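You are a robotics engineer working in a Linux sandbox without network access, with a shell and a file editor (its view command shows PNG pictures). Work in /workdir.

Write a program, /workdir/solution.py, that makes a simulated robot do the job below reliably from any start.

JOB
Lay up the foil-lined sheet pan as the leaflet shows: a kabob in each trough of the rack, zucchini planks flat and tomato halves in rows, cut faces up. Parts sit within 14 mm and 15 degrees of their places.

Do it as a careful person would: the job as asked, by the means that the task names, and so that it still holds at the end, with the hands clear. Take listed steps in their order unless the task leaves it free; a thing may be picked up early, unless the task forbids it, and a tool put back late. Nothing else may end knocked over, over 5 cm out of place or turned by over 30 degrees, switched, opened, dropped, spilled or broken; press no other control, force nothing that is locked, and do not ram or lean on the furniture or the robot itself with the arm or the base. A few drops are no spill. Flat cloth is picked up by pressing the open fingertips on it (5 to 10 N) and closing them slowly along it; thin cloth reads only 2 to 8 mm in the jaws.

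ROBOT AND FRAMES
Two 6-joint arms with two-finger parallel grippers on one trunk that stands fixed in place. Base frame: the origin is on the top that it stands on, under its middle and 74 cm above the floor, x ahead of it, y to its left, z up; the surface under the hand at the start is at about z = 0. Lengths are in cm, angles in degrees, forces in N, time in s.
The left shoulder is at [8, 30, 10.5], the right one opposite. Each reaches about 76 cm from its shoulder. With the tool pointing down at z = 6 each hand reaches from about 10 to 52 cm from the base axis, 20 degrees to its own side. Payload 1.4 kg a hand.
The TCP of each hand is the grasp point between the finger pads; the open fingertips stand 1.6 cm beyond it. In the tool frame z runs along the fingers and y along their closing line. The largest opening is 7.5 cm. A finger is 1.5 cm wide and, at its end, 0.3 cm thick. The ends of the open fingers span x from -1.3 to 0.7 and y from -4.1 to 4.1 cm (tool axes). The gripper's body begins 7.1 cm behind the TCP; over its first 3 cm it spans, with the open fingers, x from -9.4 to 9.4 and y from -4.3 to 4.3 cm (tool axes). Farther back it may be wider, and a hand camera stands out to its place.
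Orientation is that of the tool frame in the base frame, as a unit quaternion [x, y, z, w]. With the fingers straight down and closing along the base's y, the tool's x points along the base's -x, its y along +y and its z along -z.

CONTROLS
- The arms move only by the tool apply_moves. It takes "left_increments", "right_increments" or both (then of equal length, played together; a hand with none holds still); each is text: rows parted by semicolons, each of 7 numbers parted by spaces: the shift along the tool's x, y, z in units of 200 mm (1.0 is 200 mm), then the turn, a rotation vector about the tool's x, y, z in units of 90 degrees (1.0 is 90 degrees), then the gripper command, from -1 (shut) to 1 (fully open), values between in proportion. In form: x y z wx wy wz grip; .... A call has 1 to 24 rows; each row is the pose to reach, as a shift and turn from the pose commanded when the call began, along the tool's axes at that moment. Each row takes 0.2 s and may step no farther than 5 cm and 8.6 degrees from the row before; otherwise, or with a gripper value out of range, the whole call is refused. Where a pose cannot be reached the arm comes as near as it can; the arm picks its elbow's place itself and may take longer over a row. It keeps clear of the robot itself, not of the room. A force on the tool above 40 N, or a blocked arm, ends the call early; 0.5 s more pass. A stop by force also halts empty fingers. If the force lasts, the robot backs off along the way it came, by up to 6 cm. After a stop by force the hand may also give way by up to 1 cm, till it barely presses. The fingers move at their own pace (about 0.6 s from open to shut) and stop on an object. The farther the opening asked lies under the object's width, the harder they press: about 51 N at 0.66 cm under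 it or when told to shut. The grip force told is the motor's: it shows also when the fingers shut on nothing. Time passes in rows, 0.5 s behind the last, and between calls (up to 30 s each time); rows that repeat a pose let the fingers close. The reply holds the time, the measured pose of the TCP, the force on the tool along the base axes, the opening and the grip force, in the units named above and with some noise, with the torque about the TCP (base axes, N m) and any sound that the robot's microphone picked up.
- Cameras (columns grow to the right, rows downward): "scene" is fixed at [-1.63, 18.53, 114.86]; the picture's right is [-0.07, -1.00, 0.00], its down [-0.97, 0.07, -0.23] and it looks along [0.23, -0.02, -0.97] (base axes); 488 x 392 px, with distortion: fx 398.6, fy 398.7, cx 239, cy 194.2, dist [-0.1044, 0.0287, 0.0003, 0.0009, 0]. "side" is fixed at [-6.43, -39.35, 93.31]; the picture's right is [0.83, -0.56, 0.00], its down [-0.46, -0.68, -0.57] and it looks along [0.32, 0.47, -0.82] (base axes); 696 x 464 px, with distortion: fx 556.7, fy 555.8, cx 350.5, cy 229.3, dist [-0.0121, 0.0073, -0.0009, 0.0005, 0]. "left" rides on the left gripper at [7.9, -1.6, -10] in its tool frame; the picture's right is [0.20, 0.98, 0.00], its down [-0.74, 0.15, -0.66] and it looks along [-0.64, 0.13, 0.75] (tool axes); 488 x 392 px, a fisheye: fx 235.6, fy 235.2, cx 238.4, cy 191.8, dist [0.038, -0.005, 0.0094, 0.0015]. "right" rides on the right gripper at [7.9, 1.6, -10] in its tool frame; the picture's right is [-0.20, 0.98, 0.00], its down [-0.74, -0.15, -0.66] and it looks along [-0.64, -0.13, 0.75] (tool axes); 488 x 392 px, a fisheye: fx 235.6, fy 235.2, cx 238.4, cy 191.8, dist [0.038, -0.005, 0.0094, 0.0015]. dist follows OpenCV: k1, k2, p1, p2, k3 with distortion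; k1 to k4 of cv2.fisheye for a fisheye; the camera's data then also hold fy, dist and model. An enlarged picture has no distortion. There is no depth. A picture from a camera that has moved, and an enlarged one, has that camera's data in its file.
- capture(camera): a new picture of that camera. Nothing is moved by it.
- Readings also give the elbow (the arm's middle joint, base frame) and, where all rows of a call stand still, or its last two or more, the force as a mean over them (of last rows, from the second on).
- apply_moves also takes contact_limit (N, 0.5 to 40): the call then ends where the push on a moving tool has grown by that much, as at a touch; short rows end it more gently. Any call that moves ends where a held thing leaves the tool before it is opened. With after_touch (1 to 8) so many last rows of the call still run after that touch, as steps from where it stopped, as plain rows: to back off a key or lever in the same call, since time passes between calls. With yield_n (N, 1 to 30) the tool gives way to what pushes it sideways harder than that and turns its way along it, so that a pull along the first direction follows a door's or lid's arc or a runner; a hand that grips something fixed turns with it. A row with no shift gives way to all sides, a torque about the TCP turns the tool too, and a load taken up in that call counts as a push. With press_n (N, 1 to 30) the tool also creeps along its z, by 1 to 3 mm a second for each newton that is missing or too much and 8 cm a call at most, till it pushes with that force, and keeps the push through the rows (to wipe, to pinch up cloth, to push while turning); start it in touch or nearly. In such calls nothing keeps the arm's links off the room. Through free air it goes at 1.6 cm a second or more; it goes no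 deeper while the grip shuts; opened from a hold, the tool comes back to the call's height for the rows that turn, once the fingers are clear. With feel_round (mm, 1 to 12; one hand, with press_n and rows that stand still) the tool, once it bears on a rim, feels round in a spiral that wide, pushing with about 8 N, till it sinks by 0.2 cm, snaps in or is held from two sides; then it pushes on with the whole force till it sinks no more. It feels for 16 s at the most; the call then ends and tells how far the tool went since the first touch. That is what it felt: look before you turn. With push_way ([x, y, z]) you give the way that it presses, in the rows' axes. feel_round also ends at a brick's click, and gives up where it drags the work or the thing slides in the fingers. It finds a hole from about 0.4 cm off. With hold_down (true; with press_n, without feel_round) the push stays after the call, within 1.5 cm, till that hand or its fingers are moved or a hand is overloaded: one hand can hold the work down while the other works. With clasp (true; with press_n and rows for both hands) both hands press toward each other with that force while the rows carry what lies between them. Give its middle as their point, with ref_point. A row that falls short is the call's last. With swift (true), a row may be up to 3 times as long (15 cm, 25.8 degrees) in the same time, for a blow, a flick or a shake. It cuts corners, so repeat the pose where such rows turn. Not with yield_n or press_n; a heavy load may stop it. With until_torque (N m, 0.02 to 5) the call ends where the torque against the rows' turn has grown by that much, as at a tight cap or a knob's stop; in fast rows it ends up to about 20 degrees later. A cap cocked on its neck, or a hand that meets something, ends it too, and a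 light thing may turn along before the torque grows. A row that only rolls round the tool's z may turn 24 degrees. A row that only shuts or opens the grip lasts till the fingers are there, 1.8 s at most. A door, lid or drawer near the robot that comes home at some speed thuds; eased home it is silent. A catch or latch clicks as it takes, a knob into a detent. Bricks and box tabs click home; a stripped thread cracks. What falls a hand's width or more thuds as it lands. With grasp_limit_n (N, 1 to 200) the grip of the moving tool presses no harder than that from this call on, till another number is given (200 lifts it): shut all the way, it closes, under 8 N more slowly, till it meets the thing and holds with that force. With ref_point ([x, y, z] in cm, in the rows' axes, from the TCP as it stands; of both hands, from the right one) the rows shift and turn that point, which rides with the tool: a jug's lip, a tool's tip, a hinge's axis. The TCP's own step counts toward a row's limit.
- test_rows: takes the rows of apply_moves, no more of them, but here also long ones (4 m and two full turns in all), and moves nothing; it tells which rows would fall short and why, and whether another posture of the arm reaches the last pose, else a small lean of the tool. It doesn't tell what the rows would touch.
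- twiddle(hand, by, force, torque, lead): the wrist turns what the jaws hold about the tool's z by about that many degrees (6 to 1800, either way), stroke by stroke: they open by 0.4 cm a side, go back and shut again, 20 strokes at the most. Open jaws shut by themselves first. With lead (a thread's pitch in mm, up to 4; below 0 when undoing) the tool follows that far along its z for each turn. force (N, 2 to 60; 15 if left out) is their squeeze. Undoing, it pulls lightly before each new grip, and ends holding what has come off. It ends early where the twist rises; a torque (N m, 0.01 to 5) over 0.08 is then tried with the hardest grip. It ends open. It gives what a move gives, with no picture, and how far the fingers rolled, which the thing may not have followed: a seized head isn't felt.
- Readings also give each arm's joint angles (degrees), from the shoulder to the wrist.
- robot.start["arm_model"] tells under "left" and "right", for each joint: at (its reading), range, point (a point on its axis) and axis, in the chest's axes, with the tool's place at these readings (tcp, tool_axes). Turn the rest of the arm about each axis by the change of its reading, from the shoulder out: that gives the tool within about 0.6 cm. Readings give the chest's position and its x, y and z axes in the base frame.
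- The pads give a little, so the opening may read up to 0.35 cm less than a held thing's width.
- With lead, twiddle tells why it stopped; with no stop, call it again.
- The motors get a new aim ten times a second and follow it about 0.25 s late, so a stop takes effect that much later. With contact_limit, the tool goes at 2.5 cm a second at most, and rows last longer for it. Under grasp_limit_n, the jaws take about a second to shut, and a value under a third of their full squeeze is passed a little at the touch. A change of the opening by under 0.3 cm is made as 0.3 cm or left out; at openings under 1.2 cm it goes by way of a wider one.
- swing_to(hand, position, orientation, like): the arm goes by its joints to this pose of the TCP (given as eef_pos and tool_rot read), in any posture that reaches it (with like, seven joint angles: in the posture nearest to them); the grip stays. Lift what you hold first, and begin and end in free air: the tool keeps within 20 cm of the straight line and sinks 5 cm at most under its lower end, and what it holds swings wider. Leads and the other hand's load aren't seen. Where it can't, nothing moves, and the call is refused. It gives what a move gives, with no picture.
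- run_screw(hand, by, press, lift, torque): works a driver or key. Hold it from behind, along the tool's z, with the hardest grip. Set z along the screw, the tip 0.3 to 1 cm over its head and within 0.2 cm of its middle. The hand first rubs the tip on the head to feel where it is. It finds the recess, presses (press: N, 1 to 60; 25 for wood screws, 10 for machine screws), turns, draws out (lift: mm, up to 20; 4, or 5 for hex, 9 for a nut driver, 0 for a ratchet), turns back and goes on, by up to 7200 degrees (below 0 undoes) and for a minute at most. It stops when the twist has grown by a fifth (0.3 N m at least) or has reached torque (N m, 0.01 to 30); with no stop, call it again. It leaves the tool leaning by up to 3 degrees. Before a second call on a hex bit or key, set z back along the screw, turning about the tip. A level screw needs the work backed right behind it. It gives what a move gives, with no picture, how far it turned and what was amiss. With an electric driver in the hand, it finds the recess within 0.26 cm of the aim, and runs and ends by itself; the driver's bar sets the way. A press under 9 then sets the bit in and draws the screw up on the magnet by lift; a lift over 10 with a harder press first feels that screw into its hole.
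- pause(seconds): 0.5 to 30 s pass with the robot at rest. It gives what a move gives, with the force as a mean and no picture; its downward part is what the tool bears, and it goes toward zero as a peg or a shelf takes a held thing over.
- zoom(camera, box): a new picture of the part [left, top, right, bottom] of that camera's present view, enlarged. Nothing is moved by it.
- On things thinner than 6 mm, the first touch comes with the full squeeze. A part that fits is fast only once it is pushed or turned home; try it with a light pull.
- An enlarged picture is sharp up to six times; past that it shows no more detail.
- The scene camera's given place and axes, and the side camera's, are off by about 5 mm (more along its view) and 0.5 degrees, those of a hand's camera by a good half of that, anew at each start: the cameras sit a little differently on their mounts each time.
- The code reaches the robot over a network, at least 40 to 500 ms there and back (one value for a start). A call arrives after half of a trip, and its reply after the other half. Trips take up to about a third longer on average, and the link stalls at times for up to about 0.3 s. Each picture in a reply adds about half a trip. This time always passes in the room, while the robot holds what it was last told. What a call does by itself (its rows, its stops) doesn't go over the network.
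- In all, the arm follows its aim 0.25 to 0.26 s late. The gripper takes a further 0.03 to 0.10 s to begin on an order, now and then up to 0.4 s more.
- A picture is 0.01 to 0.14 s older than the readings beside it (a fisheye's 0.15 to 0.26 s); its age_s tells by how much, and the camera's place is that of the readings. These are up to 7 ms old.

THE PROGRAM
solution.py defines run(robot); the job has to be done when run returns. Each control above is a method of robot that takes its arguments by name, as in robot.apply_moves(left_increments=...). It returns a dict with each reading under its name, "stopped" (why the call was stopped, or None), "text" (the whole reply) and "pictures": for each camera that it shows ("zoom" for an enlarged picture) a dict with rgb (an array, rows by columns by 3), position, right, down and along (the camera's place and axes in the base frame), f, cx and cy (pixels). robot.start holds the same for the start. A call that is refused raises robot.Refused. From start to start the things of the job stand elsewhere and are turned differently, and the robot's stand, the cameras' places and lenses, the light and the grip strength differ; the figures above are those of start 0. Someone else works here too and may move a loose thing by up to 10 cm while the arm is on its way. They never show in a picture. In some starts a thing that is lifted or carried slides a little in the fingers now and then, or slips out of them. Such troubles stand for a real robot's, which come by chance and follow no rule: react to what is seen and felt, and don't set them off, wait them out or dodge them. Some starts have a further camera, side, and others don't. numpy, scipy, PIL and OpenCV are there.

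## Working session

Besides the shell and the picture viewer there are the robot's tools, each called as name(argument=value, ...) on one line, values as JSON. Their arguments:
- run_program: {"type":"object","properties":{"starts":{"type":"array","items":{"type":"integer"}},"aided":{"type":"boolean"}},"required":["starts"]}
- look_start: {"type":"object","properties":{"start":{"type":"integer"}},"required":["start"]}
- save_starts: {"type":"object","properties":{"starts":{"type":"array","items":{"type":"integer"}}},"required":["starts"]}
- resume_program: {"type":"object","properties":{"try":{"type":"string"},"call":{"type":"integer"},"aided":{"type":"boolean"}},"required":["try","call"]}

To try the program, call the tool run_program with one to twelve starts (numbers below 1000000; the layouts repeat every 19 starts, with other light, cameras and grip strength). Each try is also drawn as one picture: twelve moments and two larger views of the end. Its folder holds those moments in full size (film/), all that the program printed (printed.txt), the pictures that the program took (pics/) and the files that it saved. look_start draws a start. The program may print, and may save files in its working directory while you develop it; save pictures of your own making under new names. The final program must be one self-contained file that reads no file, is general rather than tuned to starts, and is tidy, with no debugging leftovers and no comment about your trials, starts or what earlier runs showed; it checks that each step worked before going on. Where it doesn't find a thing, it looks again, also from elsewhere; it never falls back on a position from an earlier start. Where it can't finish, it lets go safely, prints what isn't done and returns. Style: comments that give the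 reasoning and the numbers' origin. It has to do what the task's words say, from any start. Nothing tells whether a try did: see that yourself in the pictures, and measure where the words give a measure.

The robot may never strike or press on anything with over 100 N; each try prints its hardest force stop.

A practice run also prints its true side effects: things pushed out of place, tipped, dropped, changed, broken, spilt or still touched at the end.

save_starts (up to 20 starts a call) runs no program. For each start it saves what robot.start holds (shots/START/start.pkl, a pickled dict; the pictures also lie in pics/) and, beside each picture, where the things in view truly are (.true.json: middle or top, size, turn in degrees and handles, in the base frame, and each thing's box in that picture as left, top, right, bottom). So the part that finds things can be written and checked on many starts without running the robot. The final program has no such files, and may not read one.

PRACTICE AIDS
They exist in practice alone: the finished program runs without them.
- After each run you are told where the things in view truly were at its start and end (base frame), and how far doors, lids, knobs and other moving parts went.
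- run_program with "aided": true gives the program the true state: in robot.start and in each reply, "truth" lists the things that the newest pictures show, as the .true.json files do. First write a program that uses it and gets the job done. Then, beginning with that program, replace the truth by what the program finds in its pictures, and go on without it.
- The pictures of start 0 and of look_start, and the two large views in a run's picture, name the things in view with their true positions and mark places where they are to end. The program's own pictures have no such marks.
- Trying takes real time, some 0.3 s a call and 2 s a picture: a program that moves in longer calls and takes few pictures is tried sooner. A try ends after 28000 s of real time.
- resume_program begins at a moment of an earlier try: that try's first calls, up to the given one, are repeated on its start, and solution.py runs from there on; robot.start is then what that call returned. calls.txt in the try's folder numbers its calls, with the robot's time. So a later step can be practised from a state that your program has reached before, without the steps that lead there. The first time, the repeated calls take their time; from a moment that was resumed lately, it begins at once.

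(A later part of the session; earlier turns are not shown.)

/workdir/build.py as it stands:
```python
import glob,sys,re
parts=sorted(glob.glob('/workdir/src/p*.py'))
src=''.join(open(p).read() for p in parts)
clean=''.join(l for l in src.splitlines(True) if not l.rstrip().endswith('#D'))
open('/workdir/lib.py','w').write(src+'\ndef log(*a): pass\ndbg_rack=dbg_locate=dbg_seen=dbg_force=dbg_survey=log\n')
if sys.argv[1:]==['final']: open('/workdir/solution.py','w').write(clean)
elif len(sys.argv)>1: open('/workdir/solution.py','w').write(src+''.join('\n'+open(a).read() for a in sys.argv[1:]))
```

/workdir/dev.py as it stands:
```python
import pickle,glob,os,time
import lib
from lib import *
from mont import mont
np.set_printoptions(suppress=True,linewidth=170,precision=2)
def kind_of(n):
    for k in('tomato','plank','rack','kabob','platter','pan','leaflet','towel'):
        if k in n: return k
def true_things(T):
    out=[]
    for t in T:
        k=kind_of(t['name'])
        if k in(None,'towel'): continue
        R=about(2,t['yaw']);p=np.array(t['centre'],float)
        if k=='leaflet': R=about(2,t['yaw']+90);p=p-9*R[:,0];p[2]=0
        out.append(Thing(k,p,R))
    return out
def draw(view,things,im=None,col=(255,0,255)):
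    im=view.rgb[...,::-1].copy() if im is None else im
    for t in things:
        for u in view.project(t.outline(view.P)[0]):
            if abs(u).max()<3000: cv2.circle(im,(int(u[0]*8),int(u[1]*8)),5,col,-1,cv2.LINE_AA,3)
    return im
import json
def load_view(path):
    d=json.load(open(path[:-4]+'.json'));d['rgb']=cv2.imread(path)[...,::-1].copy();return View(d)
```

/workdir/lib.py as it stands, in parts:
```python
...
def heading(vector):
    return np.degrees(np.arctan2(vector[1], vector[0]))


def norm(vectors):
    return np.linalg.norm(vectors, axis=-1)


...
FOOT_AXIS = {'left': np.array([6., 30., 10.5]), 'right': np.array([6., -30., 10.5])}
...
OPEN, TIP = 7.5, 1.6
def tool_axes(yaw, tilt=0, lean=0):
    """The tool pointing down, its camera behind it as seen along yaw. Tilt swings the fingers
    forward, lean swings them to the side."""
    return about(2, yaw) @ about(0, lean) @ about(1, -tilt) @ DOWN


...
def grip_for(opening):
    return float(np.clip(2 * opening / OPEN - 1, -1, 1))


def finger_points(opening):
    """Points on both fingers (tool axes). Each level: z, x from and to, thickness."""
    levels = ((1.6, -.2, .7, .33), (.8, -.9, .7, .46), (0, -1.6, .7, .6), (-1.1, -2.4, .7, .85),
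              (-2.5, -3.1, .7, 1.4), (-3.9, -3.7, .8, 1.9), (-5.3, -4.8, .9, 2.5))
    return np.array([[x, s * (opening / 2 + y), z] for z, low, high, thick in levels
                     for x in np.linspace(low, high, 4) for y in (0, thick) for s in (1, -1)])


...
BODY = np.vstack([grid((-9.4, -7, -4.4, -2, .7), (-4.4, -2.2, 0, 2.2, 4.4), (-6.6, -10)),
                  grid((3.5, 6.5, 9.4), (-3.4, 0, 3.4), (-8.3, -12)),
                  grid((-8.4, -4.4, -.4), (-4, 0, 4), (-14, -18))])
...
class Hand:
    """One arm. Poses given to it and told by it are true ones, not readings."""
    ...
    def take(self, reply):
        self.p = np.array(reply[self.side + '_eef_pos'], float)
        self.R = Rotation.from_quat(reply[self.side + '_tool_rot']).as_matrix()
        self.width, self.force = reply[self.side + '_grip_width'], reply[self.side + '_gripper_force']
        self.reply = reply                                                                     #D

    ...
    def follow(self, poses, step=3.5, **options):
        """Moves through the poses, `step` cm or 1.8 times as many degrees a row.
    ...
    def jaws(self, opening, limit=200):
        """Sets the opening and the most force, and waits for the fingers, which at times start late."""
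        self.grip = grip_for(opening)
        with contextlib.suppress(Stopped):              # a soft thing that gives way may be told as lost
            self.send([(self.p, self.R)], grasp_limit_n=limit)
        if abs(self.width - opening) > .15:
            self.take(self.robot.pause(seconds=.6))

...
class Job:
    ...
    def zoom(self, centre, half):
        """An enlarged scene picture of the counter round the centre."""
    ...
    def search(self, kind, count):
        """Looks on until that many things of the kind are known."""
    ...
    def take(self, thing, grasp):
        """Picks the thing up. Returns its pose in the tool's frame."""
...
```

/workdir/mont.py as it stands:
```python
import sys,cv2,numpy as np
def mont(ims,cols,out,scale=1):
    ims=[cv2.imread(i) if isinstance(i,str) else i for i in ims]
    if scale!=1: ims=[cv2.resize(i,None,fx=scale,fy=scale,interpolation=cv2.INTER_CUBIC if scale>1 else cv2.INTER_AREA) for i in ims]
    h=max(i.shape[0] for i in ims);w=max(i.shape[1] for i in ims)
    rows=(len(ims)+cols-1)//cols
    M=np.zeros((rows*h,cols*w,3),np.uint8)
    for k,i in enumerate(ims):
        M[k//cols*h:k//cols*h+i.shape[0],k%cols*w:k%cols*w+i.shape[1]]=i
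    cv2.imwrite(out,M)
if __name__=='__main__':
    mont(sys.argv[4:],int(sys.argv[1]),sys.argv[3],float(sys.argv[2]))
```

resume_program(try="036_start17", call=463)

```text
start 17: the program ran to its end; ended at 919 s after 125 calls; force stops 0; side effects: pan tomato broken; picture: runs/037_start17/film.png
truly, at the start (base frame, cm): foil-lined sheet pan middle [27.8, -2.9, 1.2], turned -4.0 degrees; kabob rack middle [20.1, 28.8, 1.7], turned 0.0 degrees; shaped beef kabob middle [34.4, 36.9, 1.9], turned 2.0 degrees; zucchini plank middle [22.8, -47.6, 0.9], turned -169.0 degrees; shaped beef kabob middle [33.8, 31.5, 1.9], turned -2.0 degrees; zucchini plank middle [26.1, -28.4, 1.3], turned -93.0 degrees; shaped beef kabob middle [25.8, 46.0, 1.5], turned -155.0 degrees; zucchini plank middle [32.7, -29.2, 1.3], turned -88.0 degrees; shaped beef kabob middle [33.9, 20.7, 1.9], turned -2.0 degrees; zucchini plank middle [39.3, -28.4, 1.3], turned -95.0 degrees; tomato half middle [-2.1, -16.3, 1.2], turned -170.0 degrees; tomato half middle [52.8, -31.3, 1.2], turned -137.0 degrees; tomato half middle [40.4, -47.2, 1.2], turned -157.0 degrees; vegetable platter middle [29.4, -33.5, 0.6], turned -90.0 degrees; meat platter middle [26.9, 28.8, 0.6], turned -90.0 degrees; leaflet middle [54.7, 1.7, 13.3], turned -86.0 degrees
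truly, at the end (base frame, cm): foil-lined sheet pan middle [27.8, -2.9, 1.2], turned -4.0 degrees; kabob rack middle [29.1, 5.6, 1.7], turned -95.0 degrees; shaped beef kabob middle [26.7, 5.7, 2.9], turned -95.0 degrees; zucchini plank middle [20.7, -5.9, 1.3], turned -94.0 degrees; shaped beef kabob middle [31.5, 5.5, 2.8], turned -95.0 degrees; zucchini plank middle [30.3, -6.7, 1.3], turned -94.0 degrees; shaped beef kabob middle [22.0, 6.1, 2.9], turned 85.0 degrees; zucchini plank middle [35.3, -7.3, 1.3], turned -93.0 degrees; shaped beef kabob middle [36.4, 4.9, 2.9], turned -95.0 degrees; zucchini plank middle [25.4, -6.4, 1.3], turned -95.0 degrees; tomato half middle [-2.1, -16.3, 1.2], turned -170.0 degrees; tomato half middle [33.9, -15.4, 1.6], turned -137.0 degrees; tomato half middle [27.0, -14.7, 1.6], turned 120.0 degrees; vegetable platter middle [29.4, -33.4, 0.6], turned -90.0 degrees; meat platter middle [26.9, 28.8, 0.6], turned -90.0 degrees
```

```bash
cd /workdir && cat runs/037_start17/log.txt; python3 - <<'EOF'
import pickle
r=pickle.load(open('runs/037_start17/res.pkl','rb'))
for t in r[::9]: print(t[0],t[1],t[2][:260].replace('\n',' | '))
EOF
```

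```text
now [ -1.6 -17.1   6. ] [12.1 10.7 -2.9] centre [ -0.9 -17.1   2.1] [ 115.1  -23.9  137.    72.1   -9.7 -103.2]
 -30   X   X   X   X   X   X   X   X   X   X   X   X   X   X   X   .   .   .   .   .   .
 -20   X   X   X  28  13   X   X   X   X   X   X   X   X   X   X   X   .   .   .   .   .
 -10   X  39  39  25  14   9  34   X   X   X   X   X   0   0   0   0   0   0   .   .   .
   0  32  28  31  21  14  14   5   0   0   0  34  40  34   0   0   0   0   0  11  13  35
  10   .  19  21  16  13  18  18   0   0  33   X   X   X   5   0   0   0  12  17   X   .
  18   .   X   X  13  12  20  19  14   0   X   X   X   X  27   0   0  13  23   X   X   .
  25   .   .   X   X  10  22  26  28  15   X   X   X   X  41   0   0  29   X   X   .   .
-30 -120 right hand would fall short: row 9, 10 (row 9: the arm would meet the robot's body; short by 0.8 cm and 0.0 degrees; no clear posture reaches the last pose from here)
-30 -12 right hand would fall short: row 5, 6, 7, 8, 9, 10 (row 5: joint 4 at its end (1 is at the shoulder); short by 0.2 cm and 7.0 degrees; no clear posture reaches the last pose from here; it does with the tool turned by [13.0, -6.0, 5.0] degrees about the base ax
-20 -84 right hand would fall short: row 10 (row 10: the arm would meet the robot's body; short by 2.8 cm and 0.0 degrees; no clear posture reaches the last pose from here; it does with the tool turned by [-12.0, -8.0, 5.0] degrees about the base axes)
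-20 24 right hand would fall short: row 6, 7, 8, 9, 10 (row 6: the arm would meet the robot's body; short by 0.0 cm and 20.0 degrees; another posture of the arm reaches the last pose)
-10 -60 right hand would fall short: row 10 (row 10: the arm would meet the robot's body; short by 0.9 cm and 0.0 degrees; no clear posture reaches the last pose from here; it does with the tool turned by [3.0, -15.0, 2.0] degrees about the base axes)
-10 48 every row is in reach
0 -60 right hand would fall short: row 10 (row 10: the arm would meet the robot's body; short by 1.4 cm and 0.0 degrees; no clear posture reaches the last pose from here; it does with the tool turned by [3.0, -15.0, 0.0] degrees about the base axes)
0 48 every row is in reach
10 -84 right hand would fall short: row 10 (row 10: the arm would meet the robot's body; short by 1.6 cm and 0.0 degrees; no clear posture reaches the last pose from here; it does with the tool turned by [-12.0, -8.0, -3.0] degrees about the base axes)
10 24 right hand would fall short: row 9, 10 (row 9: the arm would meet the robot's body; short by 1.9 cm and 0.0 degrees; no clear posture reaches the last pose from here; it does with the tool turned by [-15.0, -2.0, 2.0] degrees about the base axes)
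18 -96 right hand would fall short: row 8, 10 (row 8: joint 4 at its end (1 is at the shoulder); short by 0.3 cm and 4.0 degrees; no clear posture reaches the last pose from here; it does with the tool turned by [-13.0, -5.0, -5.0] degrees about the base axes)
18 12 right hand would fall short: row 9, 10 (row 9: the arm would meet the robot's body; short by 4.5 cm and 0.0 degrees; no clear posture reaches the last pose from here; it does with the tool turned by [-23.0, -19.0, 0.0] degrees about the base axes)
25 -96 right hand would fall short: row 5, 6, 7, 8, 10 (row 5: joint 4 at its end (1 is at the shoulder); short by 0.2 cm and 4.0 degrees; no clear posture reaches the last pose from here; it does with the tool turned by [-13.0, -5.0, -6.0] degrees about the base axe
25 12 right hand would fall short: row 9, 10 (row 9: the arm would meet the robot's body; short by 6.0 cm and 0.0 degrees; no clear posture reaches the last pose from here)
```

```bash
cd /workdir && python3 - <<'EOF'
from dev import *
import re
r=pickle.load(open('runs/037_start17/res.pkl','rb'))
c=np.array([-.9,-17.1,2.1]);foot=FOOT_AXIS['right'];az=heading(c-foot)
for tilt,rel,t in r:
    if tilt not in (0,10): continue
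    R=tool_axes(az+rel,tilt);p=c-(TIP-1.2)*R[:,2]
    B=BODY@R.T+p;F=finger_points(6.6)@R.T+p
    m=re.search(r'\(row (\d+): (.*?); short by ([\d.]+) cm',t)
    dm=norm(B[:,:2]);df=norm(B[:,:2]-foot[:2]);dff=norm(F[:,:2]-foot[:2])
    pl=lambda P:norm(np.maximum(np.abs(P-[6,-30,0])-[4.5,10.5,1],0)).min()
    print(tilt,rel,'mast %.1f z%.0f'%(dm.min(),B[dm.argmin(),2]),'foot %.1f z%.0f'%(df.min(),B[df.argmin(),2]),'fing %.1f'%dff.min(),'plate %.1f'%pl(F), (m.group(1),m.group(2)[-12:],m.group(3)) if m else 'OK')
EOF
```

```text
0 -120 mast 12.8 z9 foot 8.3 z9 fing 7.3 plate 1.8 ('10', "robot's body", '3.2')
0 -108 mast 12.3 z9 foot 9.5 z9 fing 8.1 plate 1.1 ('10', "robot's body", '2.8')
0 -96 mast 11.1 z9 foot 10.2 z9 fing 8.8 plate 0.7 ('10', "robot's body", '3.1')
0 -84 mast 9.3 z9 foot 10.2 z9 fing 8.8 plate 0.2 ('10', "robot's body", '2.1')
0 -72 mast 7.7 z9 foot 10.3 z9 fing 8.9 plate 0.0 ('10', "robot's body", '1.4')
0 -60 mast 6.8 z9 foot 9.3 z11 fing 9.4 plate 0.0 ('10', "robot's body", '1.4')
0 -48 mast 7.0 z9 foot 7.5 z11 fing 10.2 plate 0.5 ('10', "robot's body", '0.5')
0 -36 mast 7.7 z9 foot 5.7 z11 fing 11.3 plate 1.2 OK
0 -24 mast 7.6 z9 foot 4.7 z11 fing 12.5 plate 1.9 OK
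0 -12 mast 6.9 z9 foot 4.9 z11 fing 13.4 plate 2.6 OK
0 0 mast 6.9 z9 foot 5.2 z11 fing 14.1 plate 3.3 ('10', "robot's body", '3.4')
0 12 mast 7.9 z9 foot 4.9 z11 fing 13.4 plate 4.0 ('10', "robot's body", '4.0')
0 24 mast 9.7 z9 foot 4.7 z11 fing 12.5 plate 3.9 ('10', "robot's body", '3.4')
0 36 mast 11.4 z9 foot 5.7 z11 fing 11.3 plate 3.2 OK
0 48 mast 12.5 z9 foot 7.5 z11 fing 10.2 plate 2.5 OK
0 60 mast 12.7 z9 foot 9.3 z11 fing 9.4 plate 1.8 OK
0 72 mast 12.7 z9 foot 10.3 z9 fing 8.9 plate 1.1 OK
0 84 mast 12.1 z11 foot 10.2 z9 fing 8.8 plate 0.4 OK
0 96 mast 10.3 z11 foot 10.2 z9 fing 8.8 plate 0.0 ('10', "robot's body", '1.1')
0 108 mast 8.6 z11 foot 9.5 z9 fing 8.1 plate 0.0 ('10', "robot's body", '1.3')
0 120 mast 7.4 z11 foot 8.3 z9 fing 7.3 plate 0.3 ('10', "robot's body", '3.5')
10 -108 mast 12.3 z10 foot 9.5 z14 fing 8.2 plate 1.2 ('10', "robot's body", '1.9')
10 -96 mast 11.1 z14 foot 10.2 z9 fing 8.8 plate 0.7 ('10', "robot's body", '2.1')
10 -84 mast 9.5 z11 foot 10.2 z9 fing 8.8 plate 0.0 ('10', "robot's body", '1.6')
10 -72 mast 8.4 z11 foot 9.7 z12 fing 8.5 plate 0.0 ('10', "robot's body", '1.3')
10 -60 mast 8.0 z11 foot 9.3 z10 fing 8.8 plate 0.1 ('10', "robot's body", '1.8')
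10 -48 mast 8.4 z11 foot 7.5 z9 fing 9.4 plate 0.7 ('10', "robot's body", '1.8')
10 -36 mast 9.1 z11 foot 5.2 z13 fing 10.3 plate 1.4 OK
10 -24 mast 8.9 z11 foot 3.2 z13 fing 11.5 plate 2.1 OK
10 -12 mast 8.2 z11 foot 2.9 z13 fing 12.4 plate 2.8 ('10', "robot's body", '3.3')
10 0 mast 8.0 z11 foot 3.2 z13 fing 13.2 plate 3.5 ('9', "robot's body", '2.4')
10 12 mast 8.6 z11 foot 2.9 z13 fing 12.4 plate 4.1 ('9', "robot's body", '2.6')
10 24 mast 9.8 z11 foot 3.2 z13 fing 11.5 plate 4.0 ('9', "robot's body", '1.9')
10 36 mast 11.4 z14 foot 5.2 z13 fing 10.3 plate 3.3 ('10', "robot's body", '0.5')
10 48 mast 12.4 z10 foot 7.5 z9 fing 9.4 plate 2.7 OK
10 60 mast 12.7 z13 foot 9.3 z10 fing 8.8 plate 2.0 OK
10 72 mast 12.4 z12 foot 9.7 z12 fing 8.5 plate 1.3 OK
10 84 mast 12.1 z12 foot 10.2 z9 fing 8.8 plate 0.6 ('10', "robot's body", '1.2')
10 96 mast 10.3 z9 foot 10.2 z9 fing 8.8 plate 0.0 ('10', "robot's body", '1.7')
10 108 mast 8.0 z13 foot 9.5 z14 fing 8.2 plate 0.0 ('8', 'he shoulder)', '0.2')
```

```bash
cd /workdir && for a in "035_start10 391" "036_start13 388" "036_start12 431"; do set -- $a; grep -B3 -A3 " $2 shut" runs/$1/log.txt | cut -c1-150; sed -n "$(($2-5)),$(($2+1))p" runs/$1/calls.txt | tr '\n' ';'; echo; done; cat > k2.py <<'EOF'
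def run(robot):
    out=open('log.txt','w')
    side='right' if robot.start['right_grip_width']<7.3 else 'left'
    h=Hand(robot,side);h.grip=grip_for(6.6)
    def s(tag): print(tag,h.width,h.force,h.reply['stopped'] and h.reply['stopped'][:60],h.reply[side+'_wrist_force'],file=out,flush=True)
    s('start')
    h.jaws(5.1);s(5.1);h.jaws(4.78);s(4.78)
    for _ in range(4):
        if h.force<1.6: w=h.width-.21;h.jaws(w);s(w)
    h.take(robot.pause(seconds=1));s('pause')
EOF
python3 build.py k2.py
```

```text
 615 384   seen tomato [ 13.12 -42.74   1.22] m [ 0.   -0.    0.07 -0.04 -0.32 -0.2 ] support 0.91
 618 386   at [ 0.11 -0.04  0.1 ] F [0.7, -0.3, 0.3]
 619 387   at [ 0.04 -0.02 -0.08] F [0.2, -0.6, 0.7]
 623 391 shut 4.27 8.5
 625 393   seen tomato [-0.21  0.2   1.4 ] m [ 0.01  0.02  0.06 -1.03  0.53  0.05] support 0.77
 633 396   seen tomato [-0.1   0.16  1.46] m [ 0.1  -0.02  0.07  1.71  1.62 -0.04] support 0.58
 633 396   locate right m [-0.03 -0.06 -0.08 -0.21  0.14  0.08] score 38.21 sd 0.18
386 618.5 s apply_moves;387 619.6 s apply_moves;388 620.6 s apply_moves;389 621.9 s apply_moves;390 622.7 s apply_moves;391 623.6 s apply_moves;392 625.4 s apply_moves;
 643 380   seen tomato [ 27.61 -15.52   1.29] m [-0.    0.02  0.14 -0.13 -0.36  0.1 ] support 0.83
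 646 382   at [ 0.07 -0.04  0.1 ] F [-0.1, -0.7, 0.5]
 648 384   at [-0.01  0.03 -0.08] F [-0.1, 0.5, 0.1]
 652 388 shut 4.32 6.4
 654 390   seen tomato [-0.28 -0.31  1.09] m [-0.18 -0.03 -0.04  0.16 -1.03 -0.07] support 0.9
 668 394   seen tomato [-0.2  -0.28  1.19] m [ 0.09  0.03  0.1   0.22 -0.31  0.01] support 0.71
 668 394   locate right m [ 0.05 -0.03  0.05 -0.5  -0.16 -0.01] score 81.74 sd 0.22
383 647.6 s apply_moves;384 648.6 s apply_moves;385 649.7 s apply_moves;386 650.6 s apply_moves;387 651.4 s apply_moves;388 652.5 s apply_moves;389 654.4 s apply_moves;
 697 425   seen tomato [ 51.72 -27.31   1.86] m [ 0.01 -0.14 -0.03  0.82  1.32  0.54] support 0.69
 700 427   at [-0.15 -0.02 -0.12] F [1.2, 0.9, -0.3]
 702 429   at [-0.08 -0.01 -0.08] F [2.3, 0.2, 0.5]
 704 431 shut 4.85 1.7
 711 437 opened 5.51
 723 448 rack [40.74 23.87  1.7 ] 93.35 match 2.55 truth [([40.0, 24.1, 1.7], 93.0)]
 723 448 survey kab(33.5 23.5 92) kab(47.7 24.5 92) kab(38.2 23.8 91) kab(43.1 24.0 90) lea(57.7 11.1 0) pan(41.0 15.1 3) pla(34.0 10.9 93) pla(38.8 1
426 698.4 s apply_moves;427 700.0 s apply_moves;428 701.2 s apply_moves;429 702.3 s apply_moves;430 703.3 s apply_moves;431 704.1 s apply_moves;432 705.8 s apply_moves;
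```

resume_program(try="036_start17", call=396)

```text
start 17: the program ran to its end; ended at 762 s after 6 calls; force stops 0; side effects: pan tomato broken; pan tomato is still touched; picture: runs/038_start17/film.png
truly, at the start (base frame, cm): foil-lined sheet pan middle [27.8, -2.9, 1.2], turned -4.0 degrees; kabob rack middle [20.1, 28.8, 1.7], turned 0.0 degrees; shaped beef kabob middle [34.4, 36.9, 1.9], turned 2.0 degrees; zucchini plank middle [22.8, -47.6, 0.9], turned -169.0 degrees; shaped beef kabob middle [33.8, 31.5, 1.9], turned -2.0 degrees; zucchini plank middle [26.1, -28.4, 1.3], turned -93.0 degrees; shaped beef kabob middle [25.8, 46.0, 1.5], turned -155.0 degrees; zucchini plank middle [32.7, -29.2, 1.3], turned -88.0 degrees; shaped beef kabob middle [33.9, 20.7, 1.9], turned -2.0 degrees; zucchini plank middle [39.3, -28.4, 1.3], turned -95.0 degrees; tomato half middle [-2.1, -16.3, 1.2], turned -170.0 degrees; tomato half middle [52.8, -31.3, 1.2], turned -137.0 degrees; tomato half middle [40.4, -47.2, 1.2], turned -157.0 degrees; vegetable platter middle [29.4, -33.5, 0.6], turned -90.0 degrees; meat platter middle [26.9, 28.8, 0.6], turned -90.0 degrees; leaflet middle [54.7, 1.7, 13.3], turned -86.0 degrees
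truly, at the end (base frame, cm): foil-lined sheet pan middle [27.8, -2.9, 1.2], turned -4.0 degrees; kabob rack middle [29.1, 5.6, 1.7], turned -95.0 degrees; shaped beef kabob middle [26.7, 5.7, 2.9], turned -95.0 degrees; zucchini plank middle [20.7, -5.9, 1.3], turned -94.0 degrees; shaped beef kabob middle [31.5, 5.5, 2.8], turned -95.0 degrees; zucchini plank middle [30.3, -6.7, 1.3], turned -94.0 degrees; shaped beef kabob middle [22.0, 6.1, 2.9], turned 85.0 degrees; zucchini plank middle [35.3, -7.3, 1.3], turned -93.0 degrees; shaped beef kabob middle [36.4, 4.9, 2.9], turned -95.0 degrees; zucchini plank middle [25.4, -6.4, 1.3], turned -95.0 degrees; tomato half middle [-2.1, -16.3, 1.2], turned -170.0 degrees; tomato half middle [52.8, -31.4, 1.2], turned -137.0 degrees; tomato half middle [40.4, -47.2, 1.2], turned -157.0 degrees; vegetable platter middle [29.4, -33.4, 0.6], turned -90.0 degrees; leaflet middle [54.7, 1.7, 13.3], turned -86.0 degrees; meat platter middle [26.9, 28.8, 0.6], turned -90.0 degrees
```

```bash
cd /workdir && cat runs/038_start17/log.txt | cut -c1-200; ls -d runs/02[2-9]* runs/03[0-3]*; for r in runs/03[0-3]*; do echo $r; head -c 700 $r/log.txt; echo; done 2>/dev/null | head -60
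```

```text
start 6.59 0.1 None [0.2, -0.1, -0.6]
5.1 5.07 0.1 None [-1.2, 0.1, -0.2]
4.78 4.77 0.0 None [-1.5, 0.2, -0.2]
4.56 4.51 0.1 None [1.7, 0.3, 0.2]
4.3 4.25 0.9 None [-0.7, -0.7, -1.0]
4.04 4.03 4.6 stopped in row 1 (right hand): the held thing left the tool; [-1.8, 0.8, -0.2]
pause 4.03 4.2 None [-0.1, -0.2, -0.6]
runs/022_start3
runs/023_start3
runs/024_start3
runs/025_start3
runs/026_start3
runs/027_start0
runs/027_start2
runs/027_start3
runs/027_start5
runs/028_start2
runs/029_start2
runs/030_start2
runs/031_start2
runs/032_start2
runs/033_start5
runs/030_start2
(5.2, 4.88, 4.56) {} 519,488,460/2>452>>452! 519,491,460 519,491,460 519,491,460 519,491,460 519,491,460 519,491,460 519,491,460 519,491,460 519,491,460 519,491,460 519,491,460 519,491,460 519,491,460 519,491,460 519,491,460 519,491,460 519,491,460 519,491,460 519,491,460
(5.2, 4.88, 4.56) {'grasp_limit_n': 2} 499>511,491,449 499,472,460 511,480,441 499,472,433>460 511,472>468,437>>464 526,488,445 526,495,456 507,495,437 526,488,449 526,468>499,437 526,468>491,456 526,488,449 526,468>499,460 507,480,437 526,488,449 507,468,441 499,468,456 526,488,449 526,488,449 526,488,449
(5.1, 4.85, 4.6) {} 507,480,449 507,480,449 507,480,449 507,480,449 507,480,449 507,480,449 507,480,449 507,480,449 507
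runs/031_start2
(5.1, 4.79, 4.58) {} 507,480,452/3!(1.1) 511,480,456/2!(1.3) 507,476,452/3(1.3) 511,480,456/3(1.1) 507,476,441/6(1.2) 511,480,456/3(1.5) 507,476,452/3(1.2) 511,480,456/3(1.6) 507,476,452/3(1.2) 511,480,456/3(1.6) 507,476,452/4(1.2) 511,480,456/3(1.6) 507,476,452/4(1.2) 511,480,456/3(1.6) 507,476,452/4(1.2)>1:452/4 511,480,456/3(1.1) 507,476,452/4(1.2)>0:452/3 511,480,456/4(1.6) 507,476,452/4(1.3) 511,480,456/3!(1.1)
(5.05, 4.74, 4.53) {} 507,476,452/4!(1.3) 499,472,441/7(1.2) 511,480,456/4(1.0) 499,472/1,449/4!(1.1) 511,472/1,449/4(1.2) 511,472,449/4!(1.2) 511,472,449/5(1.2) 511,472/1,449/4(1.2) 511,456/3,441/5!(1.1) 499,472/1,441/8(1.3) 511,480,456/3!(1.2) 499,472,437/8(1.4) 507,480,452/3!(
runs/032_start2
[('511,480,452/2', 27), ('511,480,452/2,437/6', 17), ('507,476,452/2', 17), ('511,480,452/2,437/7', 14), ('507,476,452/3', 12), ('511,480,456/3', 10), ('511,480,456/2', 6), ('511,480,452/3', 5), ('507,476,452/3!', 4), ('507,476,452/2,437/7', 4), ('503,476,452/4', 2), ('503,476,452/3', 2), ('507,480,452/2,437/7', 2), ('507,480,452/3!', 1), ('507,476/1,452/4!', 1), ('507,476,452/4!', 1), ('503,476,452/3!', 1), ('507,480,452/2', 1), ('507,476,452/2,437/6', 1), ('507,480,452/3', 1), ('511,480,456/2,437/6', 1)]
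507,480,452/3! 511,480,456/2 507,476,452/3! 511,480,456/3 507,476,452/3! 511,480,456/3 507,476,452/3! 511,480,456/3 507,476,452/3! 511,480,456/3 507,476/1,452/4! 511,480,456/2 507,476,452/
runs/033_start5
```

```bash
cd /workdir && cat > k2.py <<'EOF'
def run(robot):
    out=open('log.txt','w')
    side='right' if robot.start['right_grip_width']<7.3 else 'left'
    h=Hand(robot,side);h.grip=grip_for(6.6)
    def s(tag): print(tag,h.width,h.force,h.reply['time_s'],h.reply['stopped'] and h.reply['stopped'][:60],h.reply[side+'_wrist_force'],file=out,flush=True)
    s('start')
    h.jaws(5.1);s(5.1);h.jaws(4.78);s(4.78)
    h.jaws(6.6)
    h.follow([(h.p+[0,0,6],h.R)])
    robot.capture(camera=side)
EOF
python3 build.py k2.py
```

```text
(no output)
```

resume_program(try="036_start17", call=396)

```text
start 17: the program ran to its end; ended at 759 s after 5 calls; force stops 0; side effects: none; picture: runs/039_start17/film.png
truly, at the start (base frame, cm): foil-lined sheet pan middle [27.8, -2.9, 1.2], turned -4.0 degrees; kabob rack middle [20.1, 28.8, 1.7], turned 0.0 degrees; shaped beef kabob middle [34.4, 36.9, 1.9], turned 2.0 degrees; zucchini plank middle [22.8, -47.6, 0.9], turned -169.0 degrees; shaped beef kabob middle [33.8, 31.5, 1.9], turned -2.0 degrees; zucchini plank middle [26.1, -28.4, 1.3], turned -93.0 degrees; shaped beef kabob middle [25.8, 46.0, 1.5], turned -155.0 degrees; zucchini plank middle [32.7, -29.2, 1.3], turned -88.0 degrees; shaped beef kabob middle [33.9, 20.7, 1.9], turned -2.0 degrees; zucchini plank middle [39.3, -28.4, 1.3], turned -95.0 degrees; tomato half middle [-2.1, -16.3, 1.2], turned -170.0 degrees; tomato half middle [52.8, -31.3, 1.2], turned -137.0 degrees; tomato half middle [40.4, -47.2, 1.2], turned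 -157.0 degrees; vegetable platter middle [29.4, -33.5, 0.6], turned -90.0 degrees; meat platter middle [26.9, 28.8, 0.6], turned -90.0 degrees; leaflet middle [54.7, 1.7, 13.3], turned -86.0 degrees
truly, at the end (base frame, cm): foil-lined sheet pan middle [27.8, -2.9, 1.2], turned -4.0 degrees; kabob rack middle [29.1, 5.6, 1.7], turned -95.0 degrees; shaped beef kabob middle [26.7, 5.7, 2.9], turned -95.0 degrees; zucchini plank middle [20.7, -5.9, 1.3], turned -94.0 degrees; shaped beef kabob middle [31.5, 5.5, 2.8], turned -95.0 degrees; zucchini plank middle [30.3, -6.7, 1.3], turned -94.0 degrees; shaped beef kabob middle [22.0, 6.1, 2.9], turned 85.0 degrees; zucchini plank middle [35.3, -7.3, 1.3], turned -93.0 degrees; shaped beef kabob middle [36.4, 4.9, 2.9], turned -95.0 degrees; zucchini plank middle [25.4, -6.4, 1.3], turned -95.0 degrees; tomato half middle [-2.1, -16.3, 1.2], turned -170.0 degrees; tomato half middle [52.8, -31.4, 1.2], turned -137.0 degrees; tomato half middle [40.4, -47.2, 1.2], turned -157.0 degrees; vegetable platter middle [29.4, -33.4, 0.6], turned -90.0 degrees; leaflet middle [54.7, 1.7, 13.3], turned -86.0 degrees; meat platter middle [26.9, 28.8, 0.6], turned -90.0 degrees
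```

```bash
cd /workdir && cat > k2.py <<'EOF'
def run(robot):
    out=open('log.txt','w')
    side='right' if robot.start['right_grip_width']<7.3 else 'left'
    h=Hand(robot,side);h.grip=grip_for(6.6)
    def s(tag): print(tag,h.width,h.force,h.reply['time_s'],h.reply['stopped'] and h.reply['stopped'][:60],h.reply[side+'_wrist_force'],file=out,flush=True)
    s('start')
    h.jaws(5.1);s(5.1);h.jaws(4.78);s(4.78);h.jaws(h.width-.21);s(4.56)
    robot.zoom(camera=side,box=[150,120,330,265])
    h.jaws(6.6)
    robot.zoom(camera=side,box=[150,120,330,265])
    h.follow([(h.p+[0,0,6],h.R)])
EOF
python3 build.py k2.py; cat runs/039_start17/log.txt
```

```text
start 6.59 0.1 752.5 None [0.2, -0.1, -0.6]
5.1 5.07 0.1 753.8 None [-1.2, 0.1, -0.2]
4.78 4.77 0.0 755.4 None [-1.5, 0.2, -0.2]
```

resume_program(try="036_start17", call=396)

```text
start 17: the program ran to its end; ended at 761 s after 7 calls; force stops 0; side effects: pan tomato broken; picture: runs/040_start17/film.png
truly, at the start (base frame, cm): foil-lined sheet pan middle [27.8, -2.9, 1.2], turned -4.0 degrees; kabob rack middle [20.1, 28.8, 1.7], turned 0.0 degrees; shaped beef kabob middle [34.4, 36.9, 1.9], turned 2.0 degrees; zucchini plank middle [22.8, -47.6, 0.9], turned -169.0 degrees; shaped beef kabob middle [33.8, 31.5, 1.9], turned -2.0 degrees; zucchini plank middle [26.1, -28.4, 1.3], turned -93.0 degrees; shaped beef kabob middle [25.8, 46.0, 1.5], turned -155.0 degrees; zucchini plank middle [32.7, -29.2, 1.3], turned -88.0 degrees; shaped beef kabob middle [33.9, 20.7, 1.9], turned -2.0 degrees; zucchini plank middle [39.3, -28.4, 1.3], turned -95.0 degrees; tomato half middle [-2.1, -16.3, 1.2], turned -170.0 degrees; tomato half middle [52.8, -31.3, 1.2], turned -137.0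 degrees; tomato half middle [40.4, -47.2, 1.2], turned -157.0 degrees; vegetable platter middle [29.4, -33.5, 0.6], turned -90.0 degrees; meat platter middle [26.9, 28.8, 0.6], turned -90.0 degrees; leaflet middle [54.7, 1.7, 13.3], turned -86.0 degrees
truly, at the end (base frame, cm): foil-lined sheet pan middle [27.8, -2.9, 1.2], turned -4.0 degrees; kabob rack middle [29.1, 5.6, 1.7], turned -95.0 degrees; shaped beef kabob middle [26.7, 5.7, 2.9], turned -95.0 degrees; zucchini plank middle [20.7, -5.9, 1.3], turned -94.0 degrees; shaped beef kabob middle [31.5, 5.5, 2.8], turned -95.0 degrees; zucchini plank middle [30.3, -6.7, 1.3], turned -94.0 degrees; shaped beef kabob middle [22.0, 6.1, 2.9], turned 85.0 degrees; zucchini plank middle [35.3, -7.3, 1.3], turned -93.0 degrees; shaped beef kabob middle [36.4, 4.9, 2.9], turned -95.0 degrees; zucchini plank middle [25.4, -6.4, 1.3], turned -95.0 degrees; tomato half middle [-2.1, -16.3, 1.2], turned -170.0 degrees; tomato half middle [52.8, -31.4, 1.2], turned -137.0 degrees; tomato half middle [40.4, -47.2, 1.2], turned -157.0 degrees; vegetable platter middle [29.4, -33.4, 0.6], turned -90.0 degrees; leaflet middle [54.7, 1.7, 13.3], turned -86.0 degrees; meat platter middle [26.9, 28.8, 0.6], turned -90.0 degrees
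```

```bash
cd /workdir && cat runs/040_start17/log.txt; ls runs/040_start17/pics | head; python3 mont.py 2 1 v/m.png runs/040_start17/pics/*zoom.png
```

```text
start 6.59 0.1 752.5 None [0.2, -0.1, -0.6]
5.1 5.07 0.1 753.8 None [-1.2, 0.1, -0.2]
4.78 4.77 0.0 755.4 None [-1.5, 0.2, -0.2]
4.56 4.51 0.1 757.1 None [1.7, 0.3, 0.2]
452_zoom.json
452_zoom.png
454_zoom.json
454_zoom.png
```

View /workdir/v/m.png

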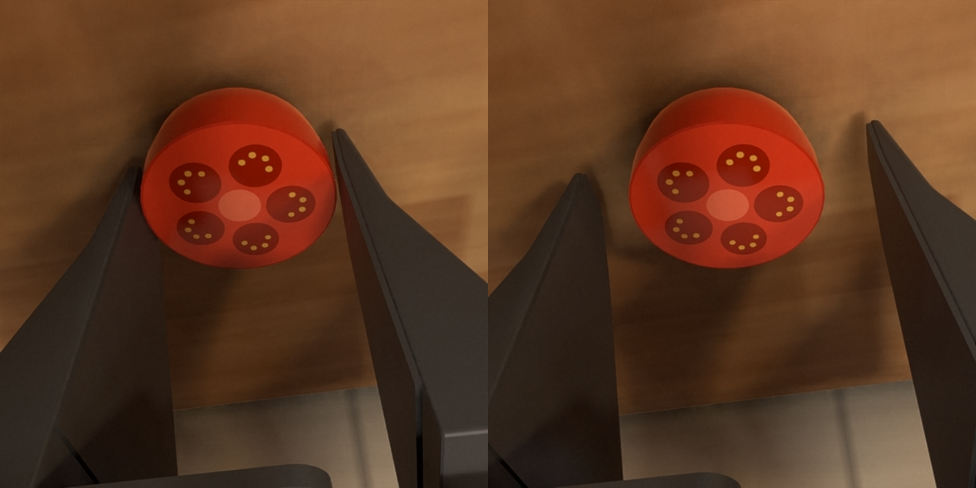

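```bash
cd /workdir && cat > k3.py <<'EOF'
import collections
def run(robot):
    out=open('log.txt','w');T=[0]
    def j(w,rows=1,dz=0,**k):
        r=robot.apply_moves(right_increments='; '.join('0 0 %.5f 0 0 0 %.5f'%(dz/20*(i+1)/rows,2*w/7.5-1) for i in range(rows)),**k)
        r['dt']=r['time_s']-T[0];T[0]=r['time_s'];return r
    def P():
        r=robot.pause(seconds=.5);r['dt']=r['time_s']-T[0];T[0]=r['time_s'];return r
    def W(r): return r['right_grip_width']
    def s(r): return '%d(%.1f)'%(round(100*W(r)),r['dt'])
    j(6.6,3,-6)
    for rep in range(90):
        j(7.5);j(6.6)
        a=j(5.1);b=j(4.78)
        n=rep%3
        c=j(W(b)-.21) if n==0 else j(W(b)-.21,n,.3*(-1)**rep)
        print(n,s(a),s(b),s(c),s(P()),file=out,flush=True)
EOF
python3 build.py k3.py
```

```text
(no output)
```

resume_program(try="036_start17", call=396)

```text
start 17: the program ran to its end; ended at 1469 s after 541 calls; force stops 0; side effects: none; picture: runs/041_start17/film.png
truly, at the start (base frame, cm): foil-lined sheet pan middle [27.8, -2.9, 1.2], turned -4.0 degrees; kabob rack middle [20.1, 28.8, 1.7], turned 0.0 degrees; shaped beef kabob middle [34.4, 36.9, 1.9], turned 2.0 degrees; zucchini plank middle [22.8, -47.6, 0.9], turned -169.0 degrees; shaped beef kabob middle [33.8, 31.5, 1.9], turned -2.0 degrees; zucchini plank middle [26.1, -28.4, 1.3], turned -93.0 degrees; shaped beef kabob middle [25.8, 46.0, 1.5], turned -155.0 degrees; zucchini plank middle [32.7, -29.2, 1.3], turned -88.0 degrees; shaped beef kabob middle [33.9, 20.7, 1.9], turned -2.0 degrees; zucchini plank middle [39.3, -28.4, 1.3], turned -95.0 degrees; tomato half middle [-2.1, -16.3, 1.2], turned -170.0 degrees; tomato half middle [52.8, -31.3, 1.2], turned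 -137.0 degrees; tomato half middle [40.4, -47.2, 1.2], turned -157.0 degrees; vegetable platter middle [29.4, -33.5, 0.6], turned -90.0 degrees; meat platter middle [26.9, 28.8, 0.6], turned -90.0 degrees; leaflet middle [54.7, 1.7, 13.3], turned -86.0 degrees
truly, at the end (base frame, cm): foil-lined sheet pan middle [27.8, -2.9, 1.2], turned -4.0 degrees; kabob rack middle [29.1, 5.6, 1.7], turned -95.0 degrees; shaped beef kabob middle [26.7, 5.7, 2.9], turned -95.0 degrees; zucchini plank middle [20.7, -5.9, 1.3], turned -94.0 degrees; shaped beef kabob middle [31.5, 5.5, 2.8], turned -95.0 degrees; zucchini plank middle [30.3, -6.7, 1.3], turned -94.0 degrees; shaped beef kabob middle [22.0, 6.1, 2.9], turned 85.0 degrees; zucchini plank middle [35.3, -7.3, 1.3], turned -93.0 degrees; shaped beef kabob middle [36.4, 4.9, 2.9], turned -95.0 degrees; zucchini plank middle [25.4, -6.4, 1.3], turned -95.0 degrees; tomato half middle [-2.1, -16.3, 1.2], turned -170.0 degrees; tomato half middle [52.8, -31.3, 1.2], turned -137.0 degrees; tomato half middle [40.4, -47.2, 1.2], turned -157.0 degrees; vegetable platter middle [29.4, -33.4, 0.6], turned -90.0 degrees; leaflet middle [54.7, 1.7, 13.3], turned -86.0 degrees; meat platter middle [26.9, 28.8, 0.6], turned -90.0 degrees
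```

```bash
cd /workdir && for n in 0 1 2; do grep "^$n" runs/041_start17/log.txt | cut -c3- | tr ' ' ',' | tr '\n' ' '; echo; echo; done
```

```text
507(1.3),477(1.6),448(1.0),448(1.3) 507(1.2),477(1.6),448(1.6),448(1.4) 507(1.3),477(1.5),448(1.6),448(1.3) 507(1.3),477(1.5),448(1.5),448(1.4) 507(1.2),477(1.6),448(1.6),448(1.4) 507(1.2),477(1.1),448(1.6),448(1.3) 507(1.3),477(1.1),448(1.5),448(1.4) 507(1.2),477(1.1),448(1.5),448(1.4) 507(1.3),477(1.6),448(1.6),448(1.3) 507(1.3),477(1.6),448(1.0),448(1.3) 507(1.3),477(1.5),448(1.6),448(1.3) 507(1.0),477(1.5),448(1.6),448(1.3) 507(1.3),477(1.6),448(1.1),448(1.4) 507(1.3),477(1.6),448(1.6),448(1.4) 507(1.4),477(1.0),448(1.4),448(1.3) 507(1.3),477(1.0),448(1.5),448(1.3) 507(1.4),477(1.1),448(1.6),448(1.4) 507(1.2),477(1.6),448(1.5),448(1.3) 507(1.2),477(1.6),448(1.1),448(1.3) 507(1.3),477(1.0),448(1.6),448(1.3) 507(1.3),477(1.6),448(1.1),448(1.3) 507(1.2),477(1.6),448(1.1),448(1.3) 507(1.2),477(1.6),448(1.6),448(1.3) 507(1.3),477(1.1),448(1.6),448(1.3) 507(1.3),477(1.5),448(1.1),448(1.4) 507(1.3),477(1.1),448(1.6),448(1.4) 507(1.3),477(1.5),448(1.5),448(1.4) 507(1.3),477(1.0),448(1.6),448(1.4) 507(1.3),477(1.0),448(1.5),448(1.5) 507(1.2),477(1.7),448(1.5),448(1.4) 

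507(1.3),477(1.6),448(1.6),448(1.4) 507(1.3),477(1.0),448(1.6),448(1.3) 507(1.2),477(1.6),448(1.6),448(1.3) 507(1.3),477(1.5),448(1.1),448(1.3) 507(1.2),477(1.5),448(1.6),448(1.3) 507(1.3),477(1.6),448(1.3),448(1.3) 507(1.4),477(1.5),448(1.1),448(1.3) 507(1.3),477(1.6),448(1.6),448(1.3) 507(1.2),477(1.6),448(1.6),448(1.3) 507(1.2),477(1.5),448(1.1),448(1.3) 507(1.3),477(1.1),448(1.6),448(1.3) 507(1.2),477(1.1),448(1.6),448(1.4) 507(1.5),477(1.6),448(1.6),448(1.4) 507(1.3),477(1.6),448(1.6),448(1.3) 507(1.3),477(1.0),448(1.1),448(1.3) 507(1.3),477(1.5),448(1.1),448(1.3) 507(1.3),477(1.6),448(1.0),448(1.3) 507(1.3),477(1.1),448(1.6),448(1.3) 507(1.2),477(1.6),448(1.2),448(1.4) 507(1.4),477(1.5),448(1.5),448(1.5) 507(1.3),477(1.0),448(1.6),448(1.3) 507(1.3),477(1.1),448(1.6),448(1.4) 507(1.3),477(1.1),448(1.6),448(1.3) 507(1.3),477(1.5),448(1.6),448(1.3) 507(1.3),477(1.6),448(1.5),448(1.4) 507(1.2),477(1.6),448(1.1),448(1.3) 507(1.2),477(1.6),448(1.1),448(1.4) 507(1.0),477(1.3),448(1.6),448(1.3) 507(1.1),477(1.5),448(1.6),448(1.3) 507(1.3),477(1.5),448(1.1),448(1.4) 

507(1.2),477(1.5),448(1.4),448(1.3) 507(1.3),477(1.0),448(1.3),448(1.3) 507(1.3),477(1.6),448(1.3),448(1.4) 507(1.2),477(1.6),448(1.3),448(1.3) 507(1.2),477(1.1),448(1.2),448(1.3) 507(1.3),477(1.5),448(1.3),448(1.4) 507(1.2),477(1.2),448(1.2),448(1.4) 507(1.3),477(1.5),448(1.3),448(1.3) 507(1.4),477(1.5),448(1.3),448(1.3) 507(1.2),477(1.6),448(1.2),448(1.4) 507(1.1),477(1.6),448(1.2),448(1.3) 507(1.6),477(1.6),448(1.2),448(1.4) 507(1.3),477(1.5),448(1.3),448(1.4) 507(1.4),477(1.0),448(1.2),448(1.4) 507(1.5),477(1.1),448(1.3),448(1.3) 507(1.5),477(1.7),448(1.2),448(1.3) 507(1.2),477(1.1),448(1.3),448(1.3) 507(1.3),477(1.6),448(1.2),448(1.4) 507(1.2),477(1.6),448(1.2),448(1.4) 507(1.3),477(1.6),448(1.2),448(1.3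) 507(1.3),477(1.6),448(1.3),448(1.4) 507(1.2),477(1.1),448(1.3),448(1.3) 507(1.3),477(1.5),448(1.3),448(1.4) 507(1.2),477(1.8),448(1.2),448(1.4) 507(1.3),477(1.6),448(1.2),448(1.4) 507(1.3),477(1.5),448(1.3),448(1.3) 507(1.3),477(1.1),448(1.3),448(1.4) 507(1.3),477(1.6),448(1.3),448(1.4) 507(1.3),477(1.5),448(1.3),448(1.4) 507(1.2),477(1.6),448(1.2),448(1.4) 
```

```bash
cd /workdir && cat > k4.py <<'EOF'
import collections,random
def bulk(robot,variants,N,side='right',jit=0):
    out=open('log.txt','w');T=[0];random.seed(2)
    def j(w,rows=1,dy=0,**k):
        r=robot.apply_moves(**{side+'_increments':'; '.join('0 %.5f 0 0 0 0 %.5f'%(dy/20,2*w/7.5-1) for i in range(rows))},**k)
        r['dt']=r['time_s']-T[0];T[0]=r['time_s'];return r
    def W(r): return r[side+'_grip_width']
    def F(r): return r[side+'_gripper_force']
    def s(r): return '%d'%round(100*W(r))+('/%.0f'%F(r) if F(r)>.6 else '')+('!' if r['stopped'] else '')
    robot.pause(seconds=.7);dent=0;y=0
    for (w1,w2,d) in variants:
        res=[]
        for rep in range(N):
            j(7.5);y2=random.uniform(-jit,jit);j(6.6,dy=y2-y);y=y2
            a=j(w1-dent);b=j(w2-dent);c=j(W(b)-d);e=j(W(b)-d,3)
            res.append(s(b)+','+s(c)+('>'+s(e) if abs(W(e)-W(c))>.045 or abs(F(e)-F(c))>1.5 or e['stopped'] else ''))
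            if F(e)<.6 and W(e)<4.58-dent:
                dent+=.47;res[-1]+=' DENT%d'%rep
                if dent>1: break
        print((w1,w2,d),collections.Counter(res).most_common(),file=out,flush=True)
        if dent>1: break
    j(7.5)
EOF
cat > k5.py <<'EOF'
def run(robot): bulk(robot,[(5.1,4.78,.21)],50)
EOF
python3 build.py k4.py k5.py
```

```text
(no output)
```

resume_program(try="036_start17", call=396)

```text
start 17: the program ran to its end; ended at 1158 s after 302 calls; force stops 0; side effects: none; picture: runs/042_start17/film.png
truly, at the start (base frame, cm): foil-lined sheet pan middle [27.8, -2.9, 1.2], turned -4.0 degrees; kabob rack middle [20.1, 28.8, 1.7], turned 0.0 degrees; shaped beef kabob middle [34.4, 36.9, 1.9], turned 2.0 degrees; zucchini plank middle [22.8, -47.6, 0.9], turned -169.0 degrees; shaped beef kabob middle [33.8, 31.5, 1.9], turned -2.0 degrees; zucchini plank middle [26.1, -28.4, 1.3], turned -93.0 degrees; shaped beef kabob middle [25.8, 46.0, 1.5], turned -155.0 degrees; zucchini plank middle [32.7, -29.2, 1.3], turned -88.0 degrees; shaped beef kabob middle [33.9, 20.7, 1.9], turned -2.0 degrees; zucchini plank middle [39.3, -28.4, 1.3], turned -95.0 degrees; tomato half middle [-2.1, -16.3, 1.2], turned -170.0 degrees; tomato half middle [52.8, -31.3, 1.2], turned -137.0 degrees; tomato half middle [40.4, -47.2, 1.2], turned -157.0 degrees; vegetable platter middle [29.4, -33.5, 0.6], turned -90.0 degrees; meat platter middle [26.9, 28.8, 0.6], turned -90.0 degrees; leaflet middle [54.7, 1.7, 13.3], turned -86.0 degrees
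truly, at the end (base frame, cm): foil-lined sheet pan middle [27.8, -2.9, 1.2], turned -4.0 degrees; kabob rack middle [29.1, 5.6, 1.7], turned -95.0 degrees; shaped beef kabob middle [26.7, 5.7, 2.9], turned -95.0 degrees; zucchini plank middle [20.7, -5.9, 1.3], turned -94.0 degrees; shaped beef kabob middle [31.5, 5.5, 2.8], turned -95.0 degrees; zucchini plank middle [30.3, -6.7, 1.3], turned -94.0 degrees; shaped beef kabob middle [22.0, 6.1, 2.9], turned 85.0 degrees; zucchini plank middle [35.3, -7.3, 1.3], turned -93.0 degrees; shaped beef kabob middle [36.4, 4.9, 2.9], turned -95.0 degrees; zucchini plank middle [25.4, -6.4, 1.3], turned -95.0 degrees; tomato half middle [-2.1, -16.3, 1.2], turned -170.0 degrees; tomato half middle [52.9, -31.3, 1.2], turned -138.0 degrees; tomato half middle [40.4, -47.2, 1.2], turned -157.0 degrees; vegetable platter middle [29.4, -33.4, 0.6], turned -90.0 degrees; leaflet middle [54.7, 1.7, 13.3], turned -86.0 degrees; meat platter middle [26.9, 28.8, 0.6], turned -90.0 degrees
```

```bash
cd /workdir && cat runs/042_start17/log.txt; grep -B8 " 401 shut" runs/036_start17/log.txt | cut -c1-140; sed -n 386,397p runs/036_start17/calls.txt | tr '\n' ';'; grep -n "opened" runs/036_start17/log.txt | sed -n 9,13p
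```

```text
(5.1, 4.78, 0.21) [('481,455/2', 33), ('481,455/3', 15), ('477,444/4', 1), ('477/1,451/3!', 1)]
 726 386 rack [29.44  3.84  1.92] 86.99 match 2.34 truth [([29.1, 5.6, 1.7], -95.0)]
 726 386 survey kab(22.1 4.5 83) kab(36.4 3.2 83) kab(26.8 4.1 83) kab(31.7 3.8 82) lea(45.5 -0.7 3) pan(28.2 -4.7 -4) pla(20.9 -7.6 86) pla
 726 387 MOVE tomato [ 53.09 -33.08   1.15] 0.01 -> [ 33.75 -16.96   1.55] right [10.   0.   0.   0.   1.2] lean 0.0 skew 0 6.6 0.11 0.11
 744 391   locate right m [-0.01  0.13  0.28 -0.02 -0.3   0.07] score 12.86 sd 0.23
 744 391   seen tomato [ 53.02 -33.05   1.22] m [-0.08  0.03  0.07 -0.18 -0.48  0.18] support 0.87
 748 393   at [-0.04 -0.19 -0.  ] F [-2.0, 0.1, -0.3]
 752 396   at [ 0.13  0.04 -0.08] F [0.2, 1.0, -0.2]
 759 401   STOPPED stopped in row 1 (right hand): the held thing left the tool; the commanded pose is now the measured one h: 4.03 | right_g
 759 401 shut 4.03 4.2
386 730.4 s zoom;387 735.7 s test_rows;388 737.0 s apply_moves;389 742.9 s apply_moves;390 744.9 s apply_moves;391 745.3 s capture;392 746.8 s apply_moves;393 748.6 s apply_moves;394 750.0 s apply_moves;395 751.3 s apply_moves;396 752.5 s apply_moves;397 753.8 s apply_moves;140: 577 298 opened 3.74
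150: 622 323 opened 3.66
160: 664 347 opened 3.66
175: 713 375 opened 4.25
191: 777 411 opened 4.74
```

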